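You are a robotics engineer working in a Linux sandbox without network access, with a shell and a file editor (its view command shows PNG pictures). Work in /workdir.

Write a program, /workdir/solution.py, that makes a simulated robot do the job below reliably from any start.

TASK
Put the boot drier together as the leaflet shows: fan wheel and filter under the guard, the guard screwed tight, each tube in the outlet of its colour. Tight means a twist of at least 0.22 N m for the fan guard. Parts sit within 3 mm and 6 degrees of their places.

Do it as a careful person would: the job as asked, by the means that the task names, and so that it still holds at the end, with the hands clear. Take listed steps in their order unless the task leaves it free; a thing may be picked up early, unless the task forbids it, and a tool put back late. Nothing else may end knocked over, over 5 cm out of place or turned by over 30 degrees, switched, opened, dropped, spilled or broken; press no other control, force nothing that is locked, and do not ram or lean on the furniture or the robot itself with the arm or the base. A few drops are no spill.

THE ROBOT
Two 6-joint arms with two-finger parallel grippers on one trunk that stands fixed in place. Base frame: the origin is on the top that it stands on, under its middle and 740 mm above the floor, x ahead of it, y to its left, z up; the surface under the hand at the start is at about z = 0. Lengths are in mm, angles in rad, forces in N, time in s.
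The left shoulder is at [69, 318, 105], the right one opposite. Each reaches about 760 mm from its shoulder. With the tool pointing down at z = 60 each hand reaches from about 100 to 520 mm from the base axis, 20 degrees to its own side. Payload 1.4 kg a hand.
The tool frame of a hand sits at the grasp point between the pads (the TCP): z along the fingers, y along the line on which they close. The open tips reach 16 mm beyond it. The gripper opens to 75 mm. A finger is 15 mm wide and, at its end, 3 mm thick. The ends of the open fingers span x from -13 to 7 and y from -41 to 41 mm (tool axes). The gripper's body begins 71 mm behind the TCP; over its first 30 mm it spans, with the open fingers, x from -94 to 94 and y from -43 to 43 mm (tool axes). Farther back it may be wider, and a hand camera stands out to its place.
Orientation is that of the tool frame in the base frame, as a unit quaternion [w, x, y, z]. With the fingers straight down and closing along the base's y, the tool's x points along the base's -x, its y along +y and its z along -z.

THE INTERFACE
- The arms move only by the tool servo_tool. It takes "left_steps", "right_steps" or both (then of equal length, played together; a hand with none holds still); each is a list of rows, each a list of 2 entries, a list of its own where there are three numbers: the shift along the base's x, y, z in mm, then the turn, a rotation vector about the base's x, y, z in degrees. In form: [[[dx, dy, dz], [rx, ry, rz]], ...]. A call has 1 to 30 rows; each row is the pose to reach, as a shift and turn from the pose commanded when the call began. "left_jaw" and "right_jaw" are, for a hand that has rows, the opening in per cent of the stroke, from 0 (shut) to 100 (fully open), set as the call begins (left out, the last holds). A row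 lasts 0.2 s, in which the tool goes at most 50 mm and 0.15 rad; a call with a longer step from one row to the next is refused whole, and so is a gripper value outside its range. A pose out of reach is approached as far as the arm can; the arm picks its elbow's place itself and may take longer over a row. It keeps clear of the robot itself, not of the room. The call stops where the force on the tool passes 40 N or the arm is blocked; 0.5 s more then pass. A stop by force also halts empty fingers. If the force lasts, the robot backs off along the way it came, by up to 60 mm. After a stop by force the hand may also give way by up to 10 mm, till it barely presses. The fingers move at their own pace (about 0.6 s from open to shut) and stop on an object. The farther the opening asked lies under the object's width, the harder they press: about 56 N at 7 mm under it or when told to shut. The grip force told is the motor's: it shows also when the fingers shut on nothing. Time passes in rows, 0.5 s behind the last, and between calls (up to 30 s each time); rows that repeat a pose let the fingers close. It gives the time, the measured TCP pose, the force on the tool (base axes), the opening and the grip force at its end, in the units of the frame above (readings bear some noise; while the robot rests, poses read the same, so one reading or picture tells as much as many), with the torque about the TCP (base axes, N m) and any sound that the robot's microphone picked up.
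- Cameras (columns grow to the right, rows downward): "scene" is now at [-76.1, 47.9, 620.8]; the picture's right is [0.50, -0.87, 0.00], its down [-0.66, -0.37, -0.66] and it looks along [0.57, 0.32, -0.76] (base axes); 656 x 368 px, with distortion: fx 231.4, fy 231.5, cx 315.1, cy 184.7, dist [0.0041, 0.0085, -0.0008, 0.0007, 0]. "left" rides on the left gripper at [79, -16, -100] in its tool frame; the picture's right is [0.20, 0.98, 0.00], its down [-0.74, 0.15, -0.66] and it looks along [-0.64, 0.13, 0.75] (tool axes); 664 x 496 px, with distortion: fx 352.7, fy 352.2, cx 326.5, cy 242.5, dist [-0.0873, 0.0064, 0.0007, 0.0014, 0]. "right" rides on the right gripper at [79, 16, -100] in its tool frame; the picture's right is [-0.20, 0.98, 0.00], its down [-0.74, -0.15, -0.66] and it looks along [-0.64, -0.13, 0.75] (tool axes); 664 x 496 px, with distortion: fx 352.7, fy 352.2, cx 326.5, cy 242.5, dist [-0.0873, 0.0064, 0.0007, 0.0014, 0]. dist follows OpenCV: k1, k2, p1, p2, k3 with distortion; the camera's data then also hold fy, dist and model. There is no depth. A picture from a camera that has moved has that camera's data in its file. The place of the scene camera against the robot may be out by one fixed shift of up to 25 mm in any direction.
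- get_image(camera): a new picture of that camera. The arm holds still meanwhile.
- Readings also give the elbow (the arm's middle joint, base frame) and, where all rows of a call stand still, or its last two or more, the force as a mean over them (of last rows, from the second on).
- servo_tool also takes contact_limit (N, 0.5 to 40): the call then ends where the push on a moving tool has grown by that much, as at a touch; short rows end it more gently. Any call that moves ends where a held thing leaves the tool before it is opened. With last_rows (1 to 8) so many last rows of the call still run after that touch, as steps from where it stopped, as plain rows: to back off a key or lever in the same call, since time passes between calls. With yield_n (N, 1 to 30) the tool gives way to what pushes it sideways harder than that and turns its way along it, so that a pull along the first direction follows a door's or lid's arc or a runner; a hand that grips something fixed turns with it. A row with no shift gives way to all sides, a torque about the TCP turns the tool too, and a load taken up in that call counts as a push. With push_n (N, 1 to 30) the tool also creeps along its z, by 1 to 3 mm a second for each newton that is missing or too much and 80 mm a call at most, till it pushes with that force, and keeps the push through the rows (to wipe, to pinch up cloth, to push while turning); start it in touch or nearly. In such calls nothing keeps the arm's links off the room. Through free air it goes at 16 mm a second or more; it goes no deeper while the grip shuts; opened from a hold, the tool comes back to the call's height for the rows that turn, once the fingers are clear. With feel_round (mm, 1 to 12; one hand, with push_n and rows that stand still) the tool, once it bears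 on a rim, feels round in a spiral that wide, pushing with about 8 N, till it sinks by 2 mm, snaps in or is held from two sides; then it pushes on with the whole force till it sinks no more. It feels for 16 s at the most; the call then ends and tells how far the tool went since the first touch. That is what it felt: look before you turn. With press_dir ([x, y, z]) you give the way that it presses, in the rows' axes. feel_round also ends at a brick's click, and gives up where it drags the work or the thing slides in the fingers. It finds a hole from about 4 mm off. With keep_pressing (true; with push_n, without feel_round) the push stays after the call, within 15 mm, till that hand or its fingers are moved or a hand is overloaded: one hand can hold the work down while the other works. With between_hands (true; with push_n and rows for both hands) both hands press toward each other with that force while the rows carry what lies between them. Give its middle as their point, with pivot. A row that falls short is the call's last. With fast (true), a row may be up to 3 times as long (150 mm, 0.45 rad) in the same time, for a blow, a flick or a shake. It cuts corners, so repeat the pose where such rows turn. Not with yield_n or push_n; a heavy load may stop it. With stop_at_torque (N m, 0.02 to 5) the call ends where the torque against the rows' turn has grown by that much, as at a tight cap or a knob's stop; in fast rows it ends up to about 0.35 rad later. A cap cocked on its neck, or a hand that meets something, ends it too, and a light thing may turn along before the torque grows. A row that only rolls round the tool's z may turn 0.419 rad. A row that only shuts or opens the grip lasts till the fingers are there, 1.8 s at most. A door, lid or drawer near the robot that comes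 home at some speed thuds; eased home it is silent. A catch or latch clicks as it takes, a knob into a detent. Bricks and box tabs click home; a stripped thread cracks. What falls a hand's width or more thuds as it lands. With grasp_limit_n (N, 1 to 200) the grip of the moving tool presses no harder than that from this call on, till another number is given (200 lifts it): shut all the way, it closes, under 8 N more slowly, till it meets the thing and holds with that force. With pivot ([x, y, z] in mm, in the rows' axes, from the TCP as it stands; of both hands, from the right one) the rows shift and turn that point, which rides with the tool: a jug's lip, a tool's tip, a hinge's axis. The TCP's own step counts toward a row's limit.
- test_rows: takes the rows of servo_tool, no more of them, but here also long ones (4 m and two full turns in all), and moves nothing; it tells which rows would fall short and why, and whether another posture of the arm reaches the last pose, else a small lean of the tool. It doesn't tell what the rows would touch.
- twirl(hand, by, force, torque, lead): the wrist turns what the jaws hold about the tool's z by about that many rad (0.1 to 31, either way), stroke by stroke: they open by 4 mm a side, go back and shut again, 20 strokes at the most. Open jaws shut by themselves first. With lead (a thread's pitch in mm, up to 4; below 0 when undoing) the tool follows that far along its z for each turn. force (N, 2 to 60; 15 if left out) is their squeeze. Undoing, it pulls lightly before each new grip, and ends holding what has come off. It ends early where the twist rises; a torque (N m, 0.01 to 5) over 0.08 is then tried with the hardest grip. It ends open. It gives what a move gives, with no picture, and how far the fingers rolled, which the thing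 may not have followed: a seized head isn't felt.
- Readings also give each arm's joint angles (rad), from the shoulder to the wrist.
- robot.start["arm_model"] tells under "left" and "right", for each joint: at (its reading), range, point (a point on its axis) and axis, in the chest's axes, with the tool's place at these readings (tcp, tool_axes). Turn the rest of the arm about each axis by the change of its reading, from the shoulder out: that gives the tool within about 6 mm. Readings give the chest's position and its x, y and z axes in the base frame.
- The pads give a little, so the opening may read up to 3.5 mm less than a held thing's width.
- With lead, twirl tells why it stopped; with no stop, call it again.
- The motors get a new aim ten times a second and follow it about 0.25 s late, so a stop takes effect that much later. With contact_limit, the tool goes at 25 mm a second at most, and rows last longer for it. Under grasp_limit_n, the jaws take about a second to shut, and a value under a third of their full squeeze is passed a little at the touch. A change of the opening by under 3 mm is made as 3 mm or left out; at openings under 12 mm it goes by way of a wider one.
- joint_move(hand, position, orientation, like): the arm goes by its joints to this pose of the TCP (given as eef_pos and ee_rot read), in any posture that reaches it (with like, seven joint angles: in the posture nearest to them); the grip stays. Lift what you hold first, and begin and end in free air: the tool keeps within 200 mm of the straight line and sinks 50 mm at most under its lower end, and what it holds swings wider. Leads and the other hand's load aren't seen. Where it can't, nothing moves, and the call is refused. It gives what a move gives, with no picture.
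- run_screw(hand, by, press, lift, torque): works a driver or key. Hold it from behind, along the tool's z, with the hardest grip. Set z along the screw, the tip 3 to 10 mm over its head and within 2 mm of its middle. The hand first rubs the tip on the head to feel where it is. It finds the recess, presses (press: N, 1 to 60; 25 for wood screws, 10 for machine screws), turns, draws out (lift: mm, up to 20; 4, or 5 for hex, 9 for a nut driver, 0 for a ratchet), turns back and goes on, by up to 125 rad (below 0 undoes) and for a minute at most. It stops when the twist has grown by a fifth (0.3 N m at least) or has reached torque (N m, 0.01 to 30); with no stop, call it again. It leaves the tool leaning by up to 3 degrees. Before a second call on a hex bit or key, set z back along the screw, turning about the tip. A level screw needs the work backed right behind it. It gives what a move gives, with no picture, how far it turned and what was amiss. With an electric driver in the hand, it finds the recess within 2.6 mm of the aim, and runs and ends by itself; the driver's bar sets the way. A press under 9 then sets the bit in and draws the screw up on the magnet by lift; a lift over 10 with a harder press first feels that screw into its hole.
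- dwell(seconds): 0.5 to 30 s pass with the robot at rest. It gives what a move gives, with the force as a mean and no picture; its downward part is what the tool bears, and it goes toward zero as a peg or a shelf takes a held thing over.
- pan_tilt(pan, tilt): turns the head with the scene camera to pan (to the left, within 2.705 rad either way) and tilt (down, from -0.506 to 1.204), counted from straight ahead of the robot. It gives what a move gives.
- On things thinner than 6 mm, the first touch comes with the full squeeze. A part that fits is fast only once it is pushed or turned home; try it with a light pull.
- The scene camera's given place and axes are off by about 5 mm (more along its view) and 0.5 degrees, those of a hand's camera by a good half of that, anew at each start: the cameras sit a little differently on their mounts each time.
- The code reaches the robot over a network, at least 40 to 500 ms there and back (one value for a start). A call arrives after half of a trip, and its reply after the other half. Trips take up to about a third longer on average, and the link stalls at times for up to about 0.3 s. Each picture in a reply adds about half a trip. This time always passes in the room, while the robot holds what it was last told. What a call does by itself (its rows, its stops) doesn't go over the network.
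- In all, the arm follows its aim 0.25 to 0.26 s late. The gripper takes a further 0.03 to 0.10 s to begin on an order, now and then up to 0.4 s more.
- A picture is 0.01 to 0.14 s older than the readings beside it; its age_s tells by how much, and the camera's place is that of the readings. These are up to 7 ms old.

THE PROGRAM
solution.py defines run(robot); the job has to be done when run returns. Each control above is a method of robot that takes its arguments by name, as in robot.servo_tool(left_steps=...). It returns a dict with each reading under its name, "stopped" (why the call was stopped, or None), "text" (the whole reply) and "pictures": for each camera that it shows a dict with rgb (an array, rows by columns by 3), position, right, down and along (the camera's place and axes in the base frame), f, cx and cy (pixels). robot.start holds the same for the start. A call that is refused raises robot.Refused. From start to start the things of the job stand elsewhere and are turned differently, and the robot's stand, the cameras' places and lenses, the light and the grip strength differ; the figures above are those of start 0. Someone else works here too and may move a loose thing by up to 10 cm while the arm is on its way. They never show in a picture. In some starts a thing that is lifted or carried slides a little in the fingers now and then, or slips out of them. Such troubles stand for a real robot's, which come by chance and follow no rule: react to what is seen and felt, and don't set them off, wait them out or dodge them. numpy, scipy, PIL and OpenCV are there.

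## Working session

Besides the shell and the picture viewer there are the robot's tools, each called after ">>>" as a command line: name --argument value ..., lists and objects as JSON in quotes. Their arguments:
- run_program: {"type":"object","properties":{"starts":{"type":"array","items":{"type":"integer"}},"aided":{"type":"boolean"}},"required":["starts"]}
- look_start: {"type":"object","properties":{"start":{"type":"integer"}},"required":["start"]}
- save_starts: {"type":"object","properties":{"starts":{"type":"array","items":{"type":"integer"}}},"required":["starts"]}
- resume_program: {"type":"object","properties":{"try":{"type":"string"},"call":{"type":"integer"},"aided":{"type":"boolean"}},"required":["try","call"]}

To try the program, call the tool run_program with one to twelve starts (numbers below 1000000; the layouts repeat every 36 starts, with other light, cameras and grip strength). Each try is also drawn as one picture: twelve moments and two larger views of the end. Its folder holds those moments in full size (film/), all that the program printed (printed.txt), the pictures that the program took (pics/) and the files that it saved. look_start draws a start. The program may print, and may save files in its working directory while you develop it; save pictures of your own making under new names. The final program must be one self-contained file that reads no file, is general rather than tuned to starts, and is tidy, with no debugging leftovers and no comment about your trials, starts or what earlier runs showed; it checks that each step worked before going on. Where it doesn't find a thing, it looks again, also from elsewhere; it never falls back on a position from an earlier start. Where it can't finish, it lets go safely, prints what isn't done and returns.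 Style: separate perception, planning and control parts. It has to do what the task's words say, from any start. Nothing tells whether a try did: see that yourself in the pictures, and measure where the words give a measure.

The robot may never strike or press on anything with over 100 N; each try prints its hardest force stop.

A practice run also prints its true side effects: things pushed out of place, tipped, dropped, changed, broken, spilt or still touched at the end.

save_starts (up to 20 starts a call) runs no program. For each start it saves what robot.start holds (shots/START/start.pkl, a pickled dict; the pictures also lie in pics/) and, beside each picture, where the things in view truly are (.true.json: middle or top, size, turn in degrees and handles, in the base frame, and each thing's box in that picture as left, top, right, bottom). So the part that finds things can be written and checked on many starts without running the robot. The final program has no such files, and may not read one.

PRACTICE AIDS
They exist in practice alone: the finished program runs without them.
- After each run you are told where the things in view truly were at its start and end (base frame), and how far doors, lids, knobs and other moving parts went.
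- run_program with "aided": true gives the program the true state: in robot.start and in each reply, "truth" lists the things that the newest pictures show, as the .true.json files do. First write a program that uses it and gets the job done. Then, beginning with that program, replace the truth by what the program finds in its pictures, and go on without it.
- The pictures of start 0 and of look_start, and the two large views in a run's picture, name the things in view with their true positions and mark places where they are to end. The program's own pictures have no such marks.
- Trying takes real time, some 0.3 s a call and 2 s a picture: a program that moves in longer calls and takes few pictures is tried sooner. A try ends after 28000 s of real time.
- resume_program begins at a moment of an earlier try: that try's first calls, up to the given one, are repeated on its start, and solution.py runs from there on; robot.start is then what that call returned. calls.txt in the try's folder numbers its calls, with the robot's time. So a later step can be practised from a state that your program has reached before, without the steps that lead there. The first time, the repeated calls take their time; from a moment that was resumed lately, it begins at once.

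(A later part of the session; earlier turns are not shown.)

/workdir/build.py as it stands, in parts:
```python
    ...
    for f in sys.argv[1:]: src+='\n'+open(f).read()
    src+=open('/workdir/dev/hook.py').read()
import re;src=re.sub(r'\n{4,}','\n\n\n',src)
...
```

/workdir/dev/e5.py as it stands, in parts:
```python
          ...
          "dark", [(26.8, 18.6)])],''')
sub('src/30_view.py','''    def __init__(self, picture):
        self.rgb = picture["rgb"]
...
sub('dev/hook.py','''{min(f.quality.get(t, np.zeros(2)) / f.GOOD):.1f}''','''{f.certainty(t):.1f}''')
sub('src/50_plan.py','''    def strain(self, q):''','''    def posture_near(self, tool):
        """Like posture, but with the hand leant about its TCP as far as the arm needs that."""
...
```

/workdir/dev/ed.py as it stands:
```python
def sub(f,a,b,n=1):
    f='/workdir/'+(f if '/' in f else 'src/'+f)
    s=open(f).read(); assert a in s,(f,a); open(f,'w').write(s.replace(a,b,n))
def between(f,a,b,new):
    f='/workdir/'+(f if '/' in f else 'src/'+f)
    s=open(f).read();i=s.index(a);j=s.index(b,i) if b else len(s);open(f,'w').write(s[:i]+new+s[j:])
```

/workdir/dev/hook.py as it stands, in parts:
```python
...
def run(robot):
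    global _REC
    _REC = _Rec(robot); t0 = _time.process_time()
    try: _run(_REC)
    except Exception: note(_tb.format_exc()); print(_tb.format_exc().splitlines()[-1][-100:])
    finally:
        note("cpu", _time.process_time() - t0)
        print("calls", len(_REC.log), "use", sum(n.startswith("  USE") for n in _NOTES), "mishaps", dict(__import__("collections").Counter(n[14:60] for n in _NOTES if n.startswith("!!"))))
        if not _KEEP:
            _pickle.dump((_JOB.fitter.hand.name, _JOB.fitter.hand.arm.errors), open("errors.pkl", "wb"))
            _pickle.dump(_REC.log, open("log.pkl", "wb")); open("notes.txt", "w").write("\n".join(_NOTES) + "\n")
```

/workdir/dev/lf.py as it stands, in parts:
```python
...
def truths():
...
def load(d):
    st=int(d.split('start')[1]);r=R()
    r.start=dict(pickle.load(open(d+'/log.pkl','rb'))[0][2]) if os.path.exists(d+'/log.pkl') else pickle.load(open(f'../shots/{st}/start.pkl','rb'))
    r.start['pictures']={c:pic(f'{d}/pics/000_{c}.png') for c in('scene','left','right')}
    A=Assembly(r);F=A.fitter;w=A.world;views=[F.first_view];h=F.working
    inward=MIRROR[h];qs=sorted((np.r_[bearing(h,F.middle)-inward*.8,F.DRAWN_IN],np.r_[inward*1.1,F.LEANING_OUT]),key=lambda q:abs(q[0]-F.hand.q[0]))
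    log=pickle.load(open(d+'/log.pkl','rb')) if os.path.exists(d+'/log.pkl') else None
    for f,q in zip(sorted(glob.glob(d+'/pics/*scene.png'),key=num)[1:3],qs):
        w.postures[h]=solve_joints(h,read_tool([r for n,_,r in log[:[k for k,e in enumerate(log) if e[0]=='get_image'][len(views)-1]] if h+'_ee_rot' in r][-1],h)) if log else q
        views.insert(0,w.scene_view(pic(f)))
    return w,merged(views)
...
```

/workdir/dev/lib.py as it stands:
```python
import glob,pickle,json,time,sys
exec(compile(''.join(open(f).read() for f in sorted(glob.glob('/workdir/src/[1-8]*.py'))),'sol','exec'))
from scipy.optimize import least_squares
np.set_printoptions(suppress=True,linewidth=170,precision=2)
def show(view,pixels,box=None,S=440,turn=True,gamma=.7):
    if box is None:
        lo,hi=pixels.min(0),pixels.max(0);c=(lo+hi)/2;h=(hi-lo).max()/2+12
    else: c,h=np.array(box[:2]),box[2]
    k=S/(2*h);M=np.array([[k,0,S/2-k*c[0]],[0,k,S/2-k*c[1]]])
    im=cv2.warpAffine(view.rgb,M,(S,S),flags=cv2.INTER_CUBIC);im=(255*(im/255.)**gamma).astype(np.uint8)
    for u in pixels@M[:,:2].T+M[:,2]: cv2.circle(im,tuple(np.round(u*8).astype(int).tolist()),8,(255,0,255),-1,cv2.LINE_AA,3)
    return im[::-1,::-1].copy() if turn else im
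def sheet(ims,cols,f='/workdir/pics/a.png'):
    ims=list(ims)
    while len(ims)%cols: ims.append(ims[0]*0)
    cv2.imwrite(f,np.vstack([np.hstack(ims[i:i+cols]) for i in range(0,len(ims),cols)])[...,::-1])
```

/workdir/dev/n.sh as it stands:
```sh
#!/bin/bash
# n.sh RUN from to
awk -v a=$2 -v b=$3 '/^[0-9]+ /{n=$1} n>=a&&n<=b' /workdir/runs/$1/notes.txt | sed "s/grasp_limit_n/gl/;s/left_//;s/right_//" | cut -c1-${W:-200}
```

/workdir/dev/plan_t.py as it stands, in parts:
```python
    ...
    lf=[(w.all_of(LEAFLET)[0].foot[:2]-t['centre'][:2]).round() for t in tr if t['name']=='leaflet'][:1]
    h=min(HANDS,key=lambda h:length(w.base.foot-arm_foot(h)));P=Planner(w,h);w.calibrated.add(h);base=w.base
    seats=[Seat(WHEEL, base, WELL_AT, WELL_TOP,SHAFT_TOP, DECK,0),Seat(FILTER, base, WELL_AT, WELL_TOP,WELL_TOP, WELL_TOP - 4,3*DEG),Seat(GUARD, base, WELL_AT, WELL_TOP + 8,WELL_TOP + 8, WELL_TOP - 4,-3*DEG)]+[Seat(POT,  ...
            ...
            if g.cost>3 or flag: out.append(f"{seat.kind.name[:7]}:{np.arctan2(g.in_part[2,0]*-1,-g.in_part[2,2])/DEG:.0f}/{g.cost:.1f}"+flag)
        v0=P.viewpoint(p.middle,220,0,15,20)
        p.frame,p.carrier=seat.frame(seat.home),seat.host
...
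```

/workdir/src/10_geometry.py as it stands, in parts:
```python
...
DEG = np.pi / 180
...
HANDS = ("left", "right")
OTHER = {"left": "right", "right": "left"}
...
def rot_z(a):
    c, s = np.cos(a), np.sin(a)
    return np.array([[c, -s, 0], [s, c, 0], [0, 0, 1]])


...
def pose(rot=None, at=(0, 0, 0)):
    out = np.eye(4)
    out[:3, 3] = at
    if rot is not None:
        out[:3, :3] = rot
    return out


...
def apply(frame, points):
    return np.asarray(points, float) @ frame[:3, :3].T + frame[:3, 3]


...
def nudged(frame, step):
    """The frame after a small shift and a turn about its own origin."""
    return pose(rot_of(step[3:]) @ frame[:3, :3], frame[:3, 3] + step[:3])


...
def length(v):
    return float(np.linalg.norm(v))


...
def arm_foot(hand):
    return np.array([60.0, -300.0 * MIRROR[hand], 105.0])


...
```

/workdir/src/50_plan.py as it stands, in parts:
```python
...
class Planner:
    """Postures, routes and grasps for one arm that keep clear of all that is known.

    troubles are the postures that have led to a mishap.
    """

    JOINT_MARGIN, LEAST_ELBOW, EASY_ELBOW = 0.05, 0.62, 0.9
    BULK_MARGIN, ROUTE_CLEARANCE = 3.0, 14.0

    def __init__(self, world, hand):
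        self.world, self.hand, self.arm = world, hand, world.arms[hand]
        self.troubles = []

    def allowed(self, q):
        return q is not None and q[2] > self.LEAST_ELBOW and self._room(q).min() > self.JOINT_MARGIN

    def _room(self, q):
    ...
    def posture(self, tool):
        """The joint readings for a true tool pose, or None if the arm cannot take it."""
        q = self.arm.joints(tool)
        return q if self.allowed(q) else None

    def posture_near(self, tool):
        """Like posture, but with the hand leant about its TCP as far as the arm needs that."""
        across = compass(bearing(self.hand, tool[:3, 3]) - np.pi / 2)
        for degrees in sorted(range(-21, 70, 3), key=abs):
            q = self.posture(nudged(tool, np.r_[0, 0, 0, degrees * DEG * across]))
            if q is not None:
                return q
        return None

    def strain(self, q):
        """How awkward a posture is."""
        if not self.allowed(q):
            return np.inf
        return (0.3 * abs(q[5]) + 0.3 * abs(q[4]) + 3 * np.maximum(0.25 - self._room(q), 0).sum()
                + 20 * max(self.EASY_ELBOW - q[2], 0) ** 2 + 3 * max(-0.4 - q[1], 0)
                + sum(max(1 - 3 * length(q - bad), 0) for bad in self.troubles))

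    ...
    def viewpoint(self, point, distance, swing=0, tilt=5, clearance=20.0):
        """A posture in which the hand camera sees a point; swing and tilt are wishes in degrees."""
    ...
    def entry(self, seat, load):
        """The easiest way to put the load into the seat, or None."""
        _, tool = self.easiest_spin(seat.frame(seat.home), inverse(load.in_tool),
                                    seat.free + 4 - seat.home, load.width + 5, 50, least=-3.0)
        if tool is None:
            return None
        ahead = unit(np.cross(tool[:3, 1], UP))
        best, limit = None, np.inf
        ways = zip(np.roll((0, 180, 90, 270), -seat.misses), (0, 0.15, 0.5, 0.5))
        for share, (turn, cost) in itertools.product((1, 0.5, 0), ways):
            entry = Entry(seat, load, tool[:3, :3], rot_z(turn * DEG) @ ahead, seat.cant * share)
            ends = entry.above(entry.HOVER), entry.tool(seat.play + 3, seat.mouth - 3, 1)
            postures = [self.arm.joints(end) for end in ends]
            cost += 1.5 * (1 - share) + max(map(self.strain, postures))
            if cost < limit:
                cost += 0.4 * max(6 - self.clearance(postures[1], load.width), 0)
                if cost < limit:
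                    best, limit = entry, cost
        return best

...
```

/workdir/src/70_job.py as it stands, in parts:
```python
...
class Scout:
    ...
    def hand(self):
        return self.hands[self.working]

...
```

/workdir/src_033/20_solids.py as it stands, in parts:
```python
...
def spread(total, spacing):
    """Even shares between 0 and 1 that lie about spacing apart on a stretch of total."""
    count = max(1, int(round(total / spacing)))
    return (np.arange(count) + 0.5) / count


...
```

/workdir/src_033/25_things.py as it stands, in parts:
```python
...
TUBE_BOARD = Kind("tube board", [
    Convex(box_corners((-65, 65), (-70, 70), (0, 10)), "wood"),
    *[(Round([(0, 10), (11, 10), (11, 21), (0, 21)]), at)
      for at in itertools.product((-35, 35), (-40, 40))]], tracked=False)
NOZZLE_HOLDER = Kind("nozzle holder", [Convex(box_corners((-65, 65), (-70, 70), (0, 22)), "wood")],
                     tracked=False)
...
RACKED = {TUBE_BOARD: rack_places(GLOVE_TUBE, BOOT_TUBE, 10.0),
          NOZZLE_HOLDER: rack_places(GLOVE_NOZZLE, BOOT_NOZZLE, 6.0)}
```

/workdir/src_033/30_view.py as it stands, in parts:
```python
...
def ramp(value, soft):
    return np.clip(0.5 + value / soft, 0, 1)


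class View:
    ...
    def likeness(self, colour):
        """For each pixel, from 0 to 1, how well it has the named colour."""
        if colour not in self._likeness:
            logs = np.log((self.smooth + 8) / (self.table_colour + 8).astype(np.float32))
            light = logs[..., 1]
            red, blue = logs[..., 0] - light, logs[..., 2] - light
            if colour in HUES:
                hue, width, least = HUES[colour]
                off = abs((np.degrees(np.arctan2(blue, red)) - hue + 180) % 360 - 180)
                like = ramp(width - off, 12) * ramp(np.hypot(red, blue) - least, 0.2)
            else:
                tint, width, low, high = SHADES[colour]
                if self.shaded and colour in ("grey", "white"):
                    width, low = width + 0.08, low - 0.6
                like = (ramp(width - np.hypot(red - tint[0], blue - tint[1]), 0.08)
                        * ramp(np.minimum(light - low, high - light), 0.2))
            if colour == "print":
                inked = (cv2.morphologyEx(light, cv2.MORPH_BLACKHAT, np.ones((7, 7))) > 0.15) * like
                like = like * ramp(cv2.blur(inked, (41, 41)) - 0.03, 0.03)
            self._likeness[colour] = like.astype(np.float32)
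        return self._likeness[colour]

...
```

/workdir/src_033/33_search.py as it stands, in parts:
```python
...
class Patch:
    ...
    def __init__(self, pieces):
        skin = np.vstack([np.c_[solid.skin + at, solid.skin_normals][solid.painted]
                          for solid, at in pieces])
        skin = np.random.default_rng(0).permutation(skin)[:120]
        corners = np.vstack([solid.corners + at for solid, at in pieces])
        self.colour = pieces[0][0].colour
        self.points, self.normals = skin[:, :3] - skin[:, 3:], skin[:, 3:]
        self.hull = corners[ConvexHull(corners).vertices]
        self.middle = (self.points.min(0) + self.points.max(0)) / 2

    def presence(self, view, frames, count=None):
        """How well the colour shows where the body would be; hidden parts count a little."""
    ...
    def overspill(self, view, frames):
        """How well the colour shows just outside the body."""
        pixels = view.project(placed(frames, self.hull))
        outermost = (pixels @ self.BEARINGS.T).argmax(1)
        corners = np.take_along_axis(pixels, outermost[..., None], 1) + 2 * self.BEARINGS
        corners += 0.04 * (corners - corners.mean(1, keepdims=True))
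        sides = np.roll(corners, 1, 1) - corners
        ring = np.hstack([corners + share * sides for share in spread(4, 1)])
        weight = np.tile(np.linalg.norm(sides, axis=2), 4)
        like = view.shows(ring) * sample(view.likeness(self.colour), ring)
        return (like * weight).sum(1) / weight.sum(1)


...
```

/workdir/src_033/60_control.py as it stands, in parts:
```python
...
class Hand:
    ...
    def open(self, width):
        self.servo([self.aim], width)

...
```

View /workdir/pics/a.png

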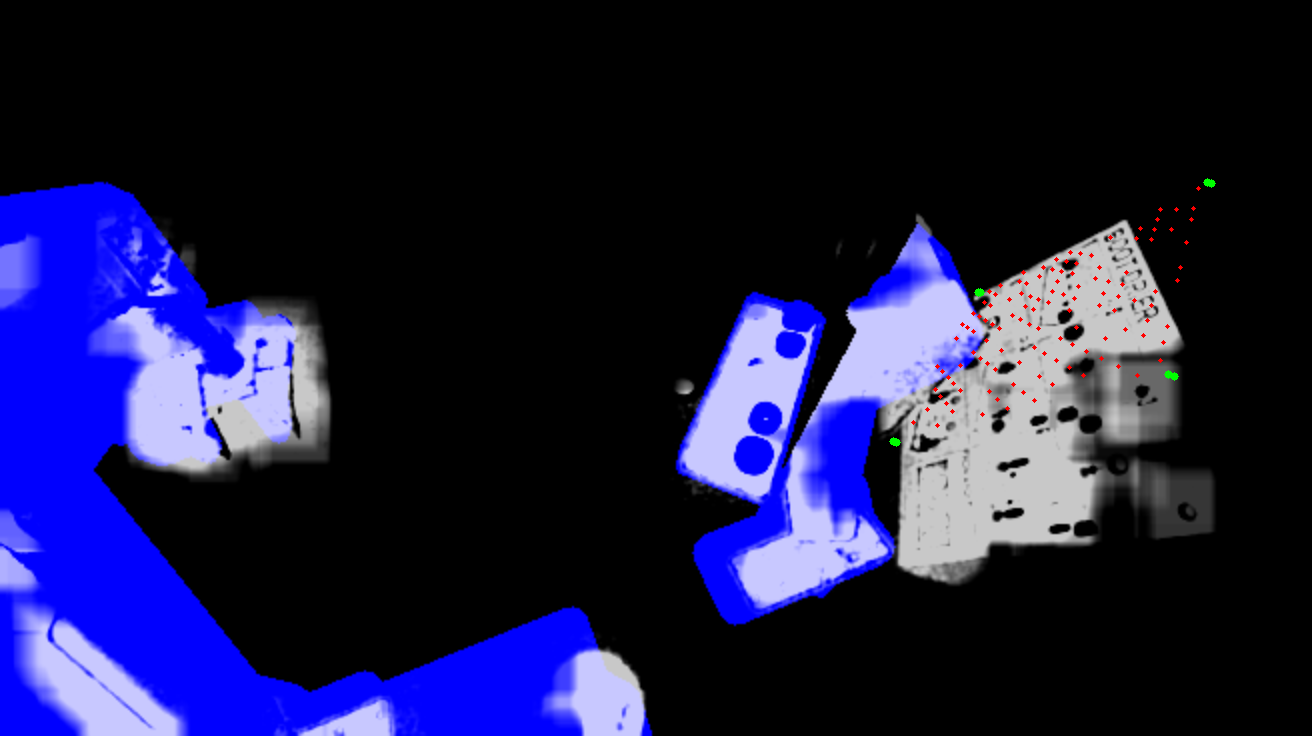

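```bash
cd /workdir/dev; cat > e.py <<'E'
from ed import *
sub('30_view.py','''                like = like * ramp(cv2.blur(inked, (41, 41)) - 0.03, 0.03)
''','''                near_ink = cv2.dilate(cv2.blur(inked, (41, 41)), np.ones((31, 31)))
                like = cv2.morphologyEx(like * ramp(near_ink - 0.04, 0.03), cv2.MORPH_CLOSE,
                                        np.ones((9, 9)))
''')
sub('33_search.py','''        ring = np.hstack([corners + share * sides for share in spread(4, 1)])
        weight = np.tile(np.linalg.norm(sides, axis=2), 4)
''','''        ring = np.hstack([corners + share * sides for share in self.shares])
        weight = np.tile(np.linalg.norm(sides, axis=2), len(self.shares))
''')
sub('33_search.py','''        self.middle = (self.points.min(0) + self.points.max(0)) / 2
''','''        self.middle = (self.points.min(0) + self.points.max(0)) / 2
        self.shares = spread(max(np.ptp(corners), 100), 25)
''')
E
python e.py; cat > lfs.sh <<'E'
export OMP_NUM_THREADS=1; (python lf.py 0 >/tmp/a0 & python lf.py 1 > /tmp/a1; wait); sort -n /tmp/a0 /tmp/a1 | awk '{x+=$3;y+=$4;a+=$5;xx+=$3*$3;yy+=$4*$4;aa+=$5*$5;n++; if($3*$3>400||$4*$4>140||$5*$5>16||NF>6||$3=="NOT") printf "%s;",$0} END{print "\nmean",x/n,y/n,a/n,"rms",sqrt(xx/n),sqrt(yy/n),sqrt(aa/n),n}'
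E
bash lfs.sh
```

```text
0 1008: 21 6 1 m0.80/0.52;0 108: 58 -4 6 m0.72/0.58;0 36: 42 -1 1 m0.82/0.73;2 110: 5 16 1 m0.87/0.68;4 76: -0 17 -2 m0.73/0.58;5 1013: 4 13 0 m0.87/0.54;5 77: 28 -6 1 m0.93/0.88;8 8: 26 4 2 m0.90/0.81;16 88: 36 -1 1 m0.87/0.77;18 90: 37 -9 0 m0.79/0.69;20 92: 23 1 2 m0.87/0.80;21 21: -3 12 -1 m0.72/0.52;25 133: -5 17 -1 m0.95/0.62;25 97: -2 16 1 m0.98/0.73;29 101: 12 12 1 m0.95/0.62;35 107: 25 2 2 m0.92/0.86;
mean 10.2817 5.3662 0.478873 rms 15.2149 7.3743 1.46316 71
```

```bash
cd /workdir/dev; python - <<'E'
import pickle
L=pickle.load(open('../runs/034_start25/log.pkl','rb'));last=None
for k,(n,kw,r) in enumerate(L):
    for t in r.get('truth',[]):
        if t['name']=='leaflet':
            if t['centre']!=last: print(prev if last else '',k,n,t['centre'],t['yaw']);last=t['centre']
            prev=k
print(L[0][2]['left_eef_pos'])
E
cd ..; dev/n.sh 034_start25 230 280 | cut -c1-190
```

```text
 0 start [600.0, 69.0, 133.0] -42.0
224 225 servo_tool [593.0, 61.0, 133.0] -39.0
[397.4, 297.3, 112.8]
231 pic left
    cam [-1.8 -0.1 -1.7] [-0.3 -0.3  0.3] blba:2.0 fagu:1.9 chpo:1.8 chpo:1.4
232 servo 18r [176.5   0.2 -21.6] {'jaw': 100.0} t 439.00 p [421.7, -146.8, 104.1] F [-5.6, 4.4, -0.9] Tz 0.00 w 75.00 g 0.00 
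234 pic left
    cam [-0.4 -1.7 -1.8] [ 0.3 -0.1  0.2] blba:2.0 fagu:1.4 chpo:1.7 chpo:1.6
235 servo 7r [-82.4 -11.6   7.9] {'jaw': 100.0} t 444.20 p [342.4, -158.3, 103.5] F [4.1, -5.4, 1.8] Tz -0.08 w 75.00 g 0.10 
237 pic left
    cam [ 1.4  0.1 -0.7] [ 0.2 -0.2  0. ] blba:1.6 fagu:1.8 chpo:1.7 chpo:1.7
238 servo 4r [  7.4 -23.1   3.7] {'jaw': 100.0} t 448.40 p [348.8, -181.3, 106.9] F [1.1, -3.5, 1.0] Tz -0.05 w 75.00 g 0.00 
240 pic left
    cam [-0.3  0.1 -0.1] [-0.1  0.1  0.1] blba:1.5 fagu:1.7 chpo:1.8 chpo:1.6
241 servo 14r [-36.1  83.    6.4] {'jaw': 100.0} t 454.60 p [311.3, -99.7, 112.5] F [-1.0, 0.6, -1.2] Tz 0.01 w 75.00 g 0.00 
243 pic left
    cam [ 0.6 -0.1 -0.4] [-0.2  0.1 -0.2] blba:2.0 fagu:1.8 chpo:1.6
  bearings shift[ 0.7 -1. ] blba[0. 0.]-0 le[-2.  1.]-2 tubo[-1. -0.]0 noho[-0. -0.]-1
244 servo 11r [-176.   194.3   16.9] {'jaw': 100.0} t 459.70 p [137.8, 93.5, 133.1] F [1.5, -2.3, 1.1] Tz -0.04 w 75.00 g 0.10 
246 pic left
    cam [-2.2 -2.4  0.4] [ 0.2 -0.4  0.4] gltu:1.6[1.4 0.9 0. ] gltu:1.7 botu:1.8 botu:1.7 chpo:1.7
== glove tube cost 0.01 tilt 20.00 h 53.76
247 servo 5r [ 17.4 -13.4 -28.6] {'jaw': 63.73} t 464.10 p [153.3, 81.9, 105.8] F [0.9, -1.1, 0.9] Tz 0.04 w 48.00 g 0.00 
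249 pic left
    cam [-0.   0.1 -0.3] [ 0.2 -0.2 -0.2] gltu:1.6 gltu:1.7 botu:1.8 botu:1.6 chpo:1.6
250 servo 1r [  2.1  -2.4 -11.9]  t 467.30 p [155.7, 79.5, 95.6] F [1.0, -2.6, 1.3] Tz 0.01 w 48.00 g 0.00 
251 servo 2r [  2.6  -6.1 -27.2] {'contact_limit': 20} t 469.20 p [158.1, 73.3, 67.9] F [0.7, -0.6, 1.1] Tz 0.02 w 48.00 g 0.00 
253 pic left
    cam [ 0.   0.1 -0.1] [-0.  -0.1  0. ] gltu:1.8 botu:1.7 botu:1.8 chpo:1.8
254 servo 3r [-0.2 -0.3 -1.9]  t 472.90 p [158.0, 73.7, 65.5] F [-0.3, -1.0, -0.1] Tz 0.01 w 48.00 g 0.10 
255 servo 1r [0. 0. 0.] {'gl': 40, 'jaw': 0.0} t 475.20 p [157.7, 73.6, 65.4] F [0.4, -0.5, 0.8] Tz -0.03 w 28.50 g 34.40 
256 servo 5r [-0.4  0.9 25.9]  t 477.00 p [157.9, 75.4, 87.4] F [0.5, -1.9, -2.0] Tz 0.01 w 28.50 g 34.40 
258 pic left
    slack 1 [0.98, 0.77]
    held True [ 0.   0.2 -0.2] [-0.2  0.1  0.1]
    cam [ 0.1 -0.2 -0.2] [ 0. -0.  0.] botu:1.7 botu:1.7 chpo:1.8
259 servo 18r [ 163.5 -156.1   39.9]  t 483.80 p [319.9, -82.2, 129.4] F [0.6, -0.5, 0.9] Tz -0.02 w 28.50 g 34.20 
261 pic left
    slack 1 [0.93, 0.81]
    held True [ 0.1 -0.2 -0.4] [ 0.1 -0.2  0.1]
    cam [-0.2  1.2  0.4] [-0.3  0.2 -0.1] blba:1.4 chpo:1.6
262 servo 1r [ 1.5 -1.2 -5.9]  t 486.90 p [319.6, -83.2, 124.1] F [-2.2, 4.7, -1.1] Tz -0.02 w 28.50 g 34.30 
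263 servo 3r [ 2.1 -0.2 -0.5]  t 488.30 p [322.3, -82.8, 124.2] F [-0.6, 2.2, -0.5] Tz 0.01 w 28.50 g 33.70 
  entry 8.00 [ 0.9  0.  -0.5] 24.88
264 servo 22r [ -2.7   1.  -16.9]  t 493.50 p [323.3, -85.0, 108.3] F [-0.1, -0.6, 1.4] Tz 0.02 w 28.50 g 33.40 
  sw 7.51
265 servo 11r [ 1.2 -2.  -8.8]  t 496.60 p [322.5, -85.1, 101.7] F [-1.8, 1.1, 0.3] Tz -0.01 w 28.20 g 33.70 
  pr 0.97 T[-1.3 -0.4  0.2] 1
266 servo 1r [0. 0. 0.] {'jaw': 57.6} t 497.80 p [321.3, -84.6, 98.3] F [2.6, -3.6, 1.8] Tz -0.04 w 43.40 g 0.10 
267 servo 4r [-5.5  6.  30.3]  t 499.40 p [317.5, -78.4, 124.0] F [2.9, -4.1, 1.5] Tz 0.03 w 43.40 g 0.00 
268 servo 4r [-9.1  7.3  7.6] {'jaw': 100.0} t 501.00 p [308.9, -69.8, 137.2] F [4.6, -5.3, 2.5] Tz 0.03 w 75.00 g 0.10 
270 pic left
    cam [0.7 0.3 0.5] [-0.   0.2  0.1] blba:1.9 fagu:1.8 chpo:1.3 chpo:1.8 gltu:1.8[-1.8 -0.5  1. ]
  placed [-0.8 -0.2  1. ] 1.07 T[-0.2  0.5  0.2] 0
== glove tube cost 1.48 tilt 50.00 h 38.86
271 servo 18r [-114.9  116.7  -53. ] {'jaw': 63.73} t 515.10 p [199.5, 39.5, 94.5] F [1.9, -0.3, 3.3] Tz -0.01 w 48.00 g 0.10 
273 pic left
    cam [ 0.2 -0.4  0.5] [-0.  -0.1  0. ] gltu:0.7 botu:1.8 botu:1.8 chpo:1.8
!! MISHAP the glove tube is not where it was
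274 servo 2r [ 3.9 -4.4  8.2]  t 518.80 p [199.3, 39.2, 95.0] F [3.0, -2.6, 1.7] Tz -0.07 w 48.00 g 0.10 
275 servo 1r [0. 0. 0.] {'jaw': 77.33} t 520.00 p [198.8, 41.2, 93.3] F [0.0, -0.3, 0.5] Tz 0.00 w 58.00 g 0.00 
276 servo 4r [-0.4  1.7 23.9]  t 521.60 p [197.5, 45.1, 112.6] F [0.2, 1.2, -0.9] Tz -0.03 w 58.00 g 0.10 
  USE right
277 servo 24r [135.7 220.8 216.3] {'jaw': 100.0} t 527.40 p [333.0, 263.1, 330.5] F [0.4, -0.8, 0.4] Tz 0.06 w 75.00 g 0.10 
278 servo 20r [-111.   428.8 -205.9] {'jaw': 100.0} t 532.40 p [186.8, -15.9, 130.0] F [-1.7, -4.4, -2.1] Tz 0.03 w 74.70 g 0.10 
280 pic right
    cam [-1.6  1.1  0.5] [ 0.  -0.  -0.4] blba:2.3[2.  0.4 0. ] gltu:1.7 botu:1.7 botu:1.7
!! MISHAP no hand can get at the glove tube
```

View /workdir/runs/034_start25/film.png

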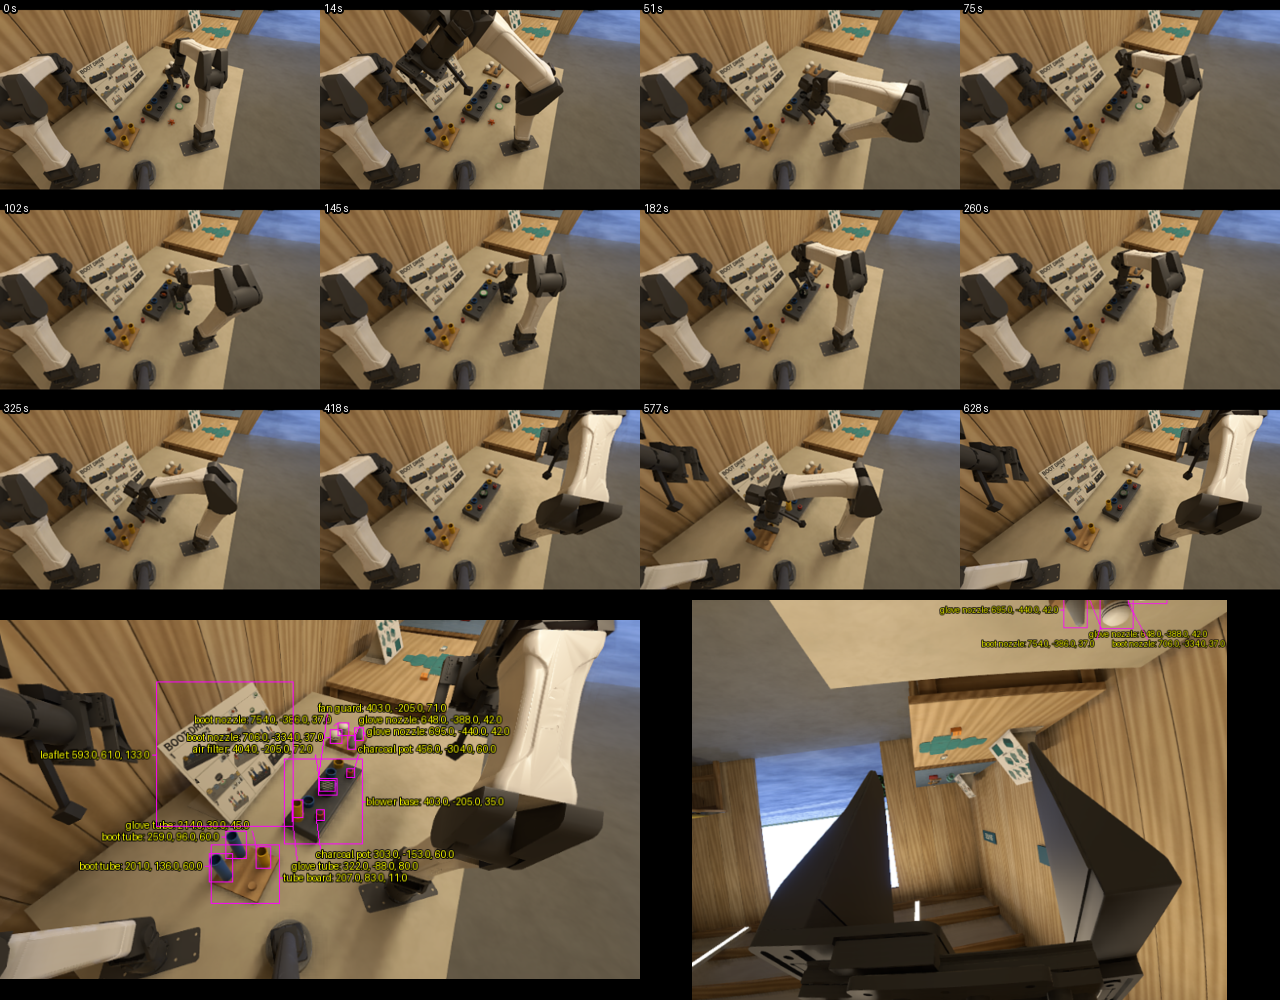

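```bash
cd /workdir/dev; cat > t.py <<'E'
from lf import *
T=truths()
for s in range(36):
    t=T[s]
    if 'blower base' not in t: print(s,'?');continue
    b=np.array(t['blower base']['centre']);h=min(HANDS,key=lambda h:length((b-arm_foot(h))[:2]));o=OTHER[h]
    out=f"{s} base {b[:2].round()} {t['blower base']['yaw']:.0f} d{length((b-arm_foot(h))[:2]):.0f}/{length((b-arm_foot(o))[:2]):.0f}"
    for nm,k,alt in(('tube board',TUBE_BOARD,'boot tube'),('nozzle holder',NOZZLE_HOLDER,'boot nozzle')):
        if nm in t:
            f=pose(rot_z(t[nm]['yaw']*DEG),t[nm]['centre'][:2]+[0]);P=[apply(f,at) for _,at in RACKED[k]]
        elif alt in t: P=[np.array(t[alt]['centre'])]
        else: continue
        D=lambda h:[length((p-arm_foot(h))[:2]) for p in P]
        out+=f" {nm[0]}:{min(D(h)):.0f}-{max(D(h)):.0f}/{max(D(o)):.0f}"
    print(out)
E
python t.py | paste - - | column -t -s$'\t'
```

```text
bash: column: command not found
```

```bash
cd /workdir/dev; python t.py
```

```text
0 base [431. 233.] -135 d377/649 t:525-629/1042 n:341-445/404
1 base [431. 233.] -135 d377/649 t:524-622/1025 n:278-372/407
2 base [431. 233.] -135 d377/649 t:547-653/1028 n:179-280/458
3 base [431. 233.] -135 d377/649 t:646-646/981 n:317-412/423
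4 base [ 403. -134.] -45 d381/553 t:357-456/318 n:574-679/942
5 base [431. 233.] -135 d377/649 t:552-657/966 n:258-352/391
6 base [ 403. -205.] -45 d356/610 t:228-317/414 n:607-694/998
7 base [ 403. -134.] -45 d381/553 t:308-408/320 n:561-631/944
8 base [431. 233.] -135 d377/649 t:621-726/1009 n:245-351/386
9 base [431. 233.] -135 d377/649 t:515-621/994 n:199-304/418
10 base [431. 233.] -135 d377/649 t:587-692/1054 n:233-320/431
11 base [431. 233.] -135 d377/649 t:622-725/1016 n:296-398/398
12 base [ 403. -205.] -45 d356/610 t:346-431/326 n:621-621/928
13 base [467. 198.] -135 d420/643 t:660-751/1031 n:236-342/391
14 base [431. 233.] -135 d377/649 t:579-649/1052 n:281-387/380
15 base [431. 233.] -135 d377/649 t:509-599/1029 n:266-353/419
16 base [431. 233.] -135 d377/649 t:519-601/1015 n:143-245/466
17 base [431. 233.] -135 d377/649 t:567-650/1060 n:206-308/419
18 base [431. 233.] -135 d377/649 t:496-602/1019 n:132-233/481
19 base [431. 233.] -135 d377/649 t:494-588/978 n:217-313/428
20 base [431. 233.] -135 d377/649 t:557-662/1004 n:268-373/400
21 base [ 375. -290.] 135 d315/669 t:534-610/1043 n:232-320/422
22 base [431. 233.] -135 d377/649 t:639-730/1035 n:158-264/451
23 base [467. 198.] -135 d420/643 t:551-658/995 n:266-363/375
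24 base [431. 233.] -135 d377/649 t:620-714/1008 n:137-230/486
25 base [ 403. -205.] -45 d356/610 t:364-458/310 n:595-699/975
26 base [431. 233.] -135 d377/649 t:585-691/993 n:364-445/416
27 base [ 403. -205.] -45 d356/610 t:180-281/440 n:595-694/1001
28 base [431. 233.] -135 d377/649 t:575-648/981 n:295-401/385
29 base [431. 233.] -135 d377/649 t:574-679/946 n:159-248/464
30 base [ 403. -134.] -45 d381/553 t:370-469/266 n:503-605/937
31 base [431. 233.] -135 d377/649 t:528-634/995 n:338-444/413
32 base [ 403. -134.] -45 d381/553 t:388-494/290 n:506-587/962
33 base [431. 233.] -135 d377/649 t:498-601/1026 n:276-361/410
34 base [ 304. -361.] 135 d252/705 t:531-607/1092 n:259-363/395
35 base [431. 233.] -135 d377/649 t:553-646/1040 n:251-347/411
```

```bash
cd /workdir; cp -r src src_twoarm; for f in 10_geometry 40_world 50_plan 70_job; do cp src_033/$f.py src/; done; cd dev; cat > e.py <<'E'
from ed import *
sub('dev/plan_t.py',"P.viewpoint(p.middle,220,0,15,20)","P.viewpoint(p.middle,220,0,15*DEG,20)")
sub('dev/plan_t.py',"0,5,12)","0,5*DEG,12)")
sub('dev/plan_t.py',"w.calibrated.add(h);","")
sub('dev/plan13.py',"w.calibrated.add(h);","")
sub('dev/lf.py',"h=F.working","h=F.hand.name")
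sub('dev/hook.py',' "use", sum(n.startswith("  USE") for n in _NOTES),','')
P='50_plan.py'
sub(P,'''    JOINT_MARGIN, LEAST_ELBOW, EASY_ELBOW = 0.05, 0.62, 0.9
    BULK_MARGIN, ROUTE_CLEARANCE = 3.0, 14.0
''','''    JOINT_MARGIN, BULK_MARGIN, ROUTE_CLEARANCE = 0.05, 3.0, 14.0
    LEAST_ELBOW, STEADY_ELBOW, EASY_ELBOW = 0.45, 0.65, 0.9
''')
between(P,'''        for degrees in sorted(range(-21, 70, 3), key=abs):''','    def strain(','''        best, limit = None, np.inf
        for degrees in sorted(range(-21, 70, 3), key=abs):
            if abs(degrees) >= limit:
                break
            q = self.posture(nudged(tool, np.r_[0, 0, 0, degrees * DEG * across]))
            cost = np.inf if q is None else abs(degrees) + 100 * max(self.STEADY_ELBOW - q[2], 0)
            if cost < limit:
                best, limit = q, cost
        return best

''')
sub(P,'''                + 20 * max(self.EASY_ELBOW - q[2], 0) ** 2 + 3 * max(-0.4 - q[1], 0)
''','''                + 20 * max(self.EASY_ELBOW - q[2], 0) ** 2 + 20 * max(self.STEADY_ELBOW - q[2], 0)
                + 3 * max(-0.4 - q[1], 0)
''')
E
python e.py; cd ..; python build.py; diff <(cat src_030/*) <(cat src/*) | grep -c '^[<>]'
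```

```text
2582 lines
77
```

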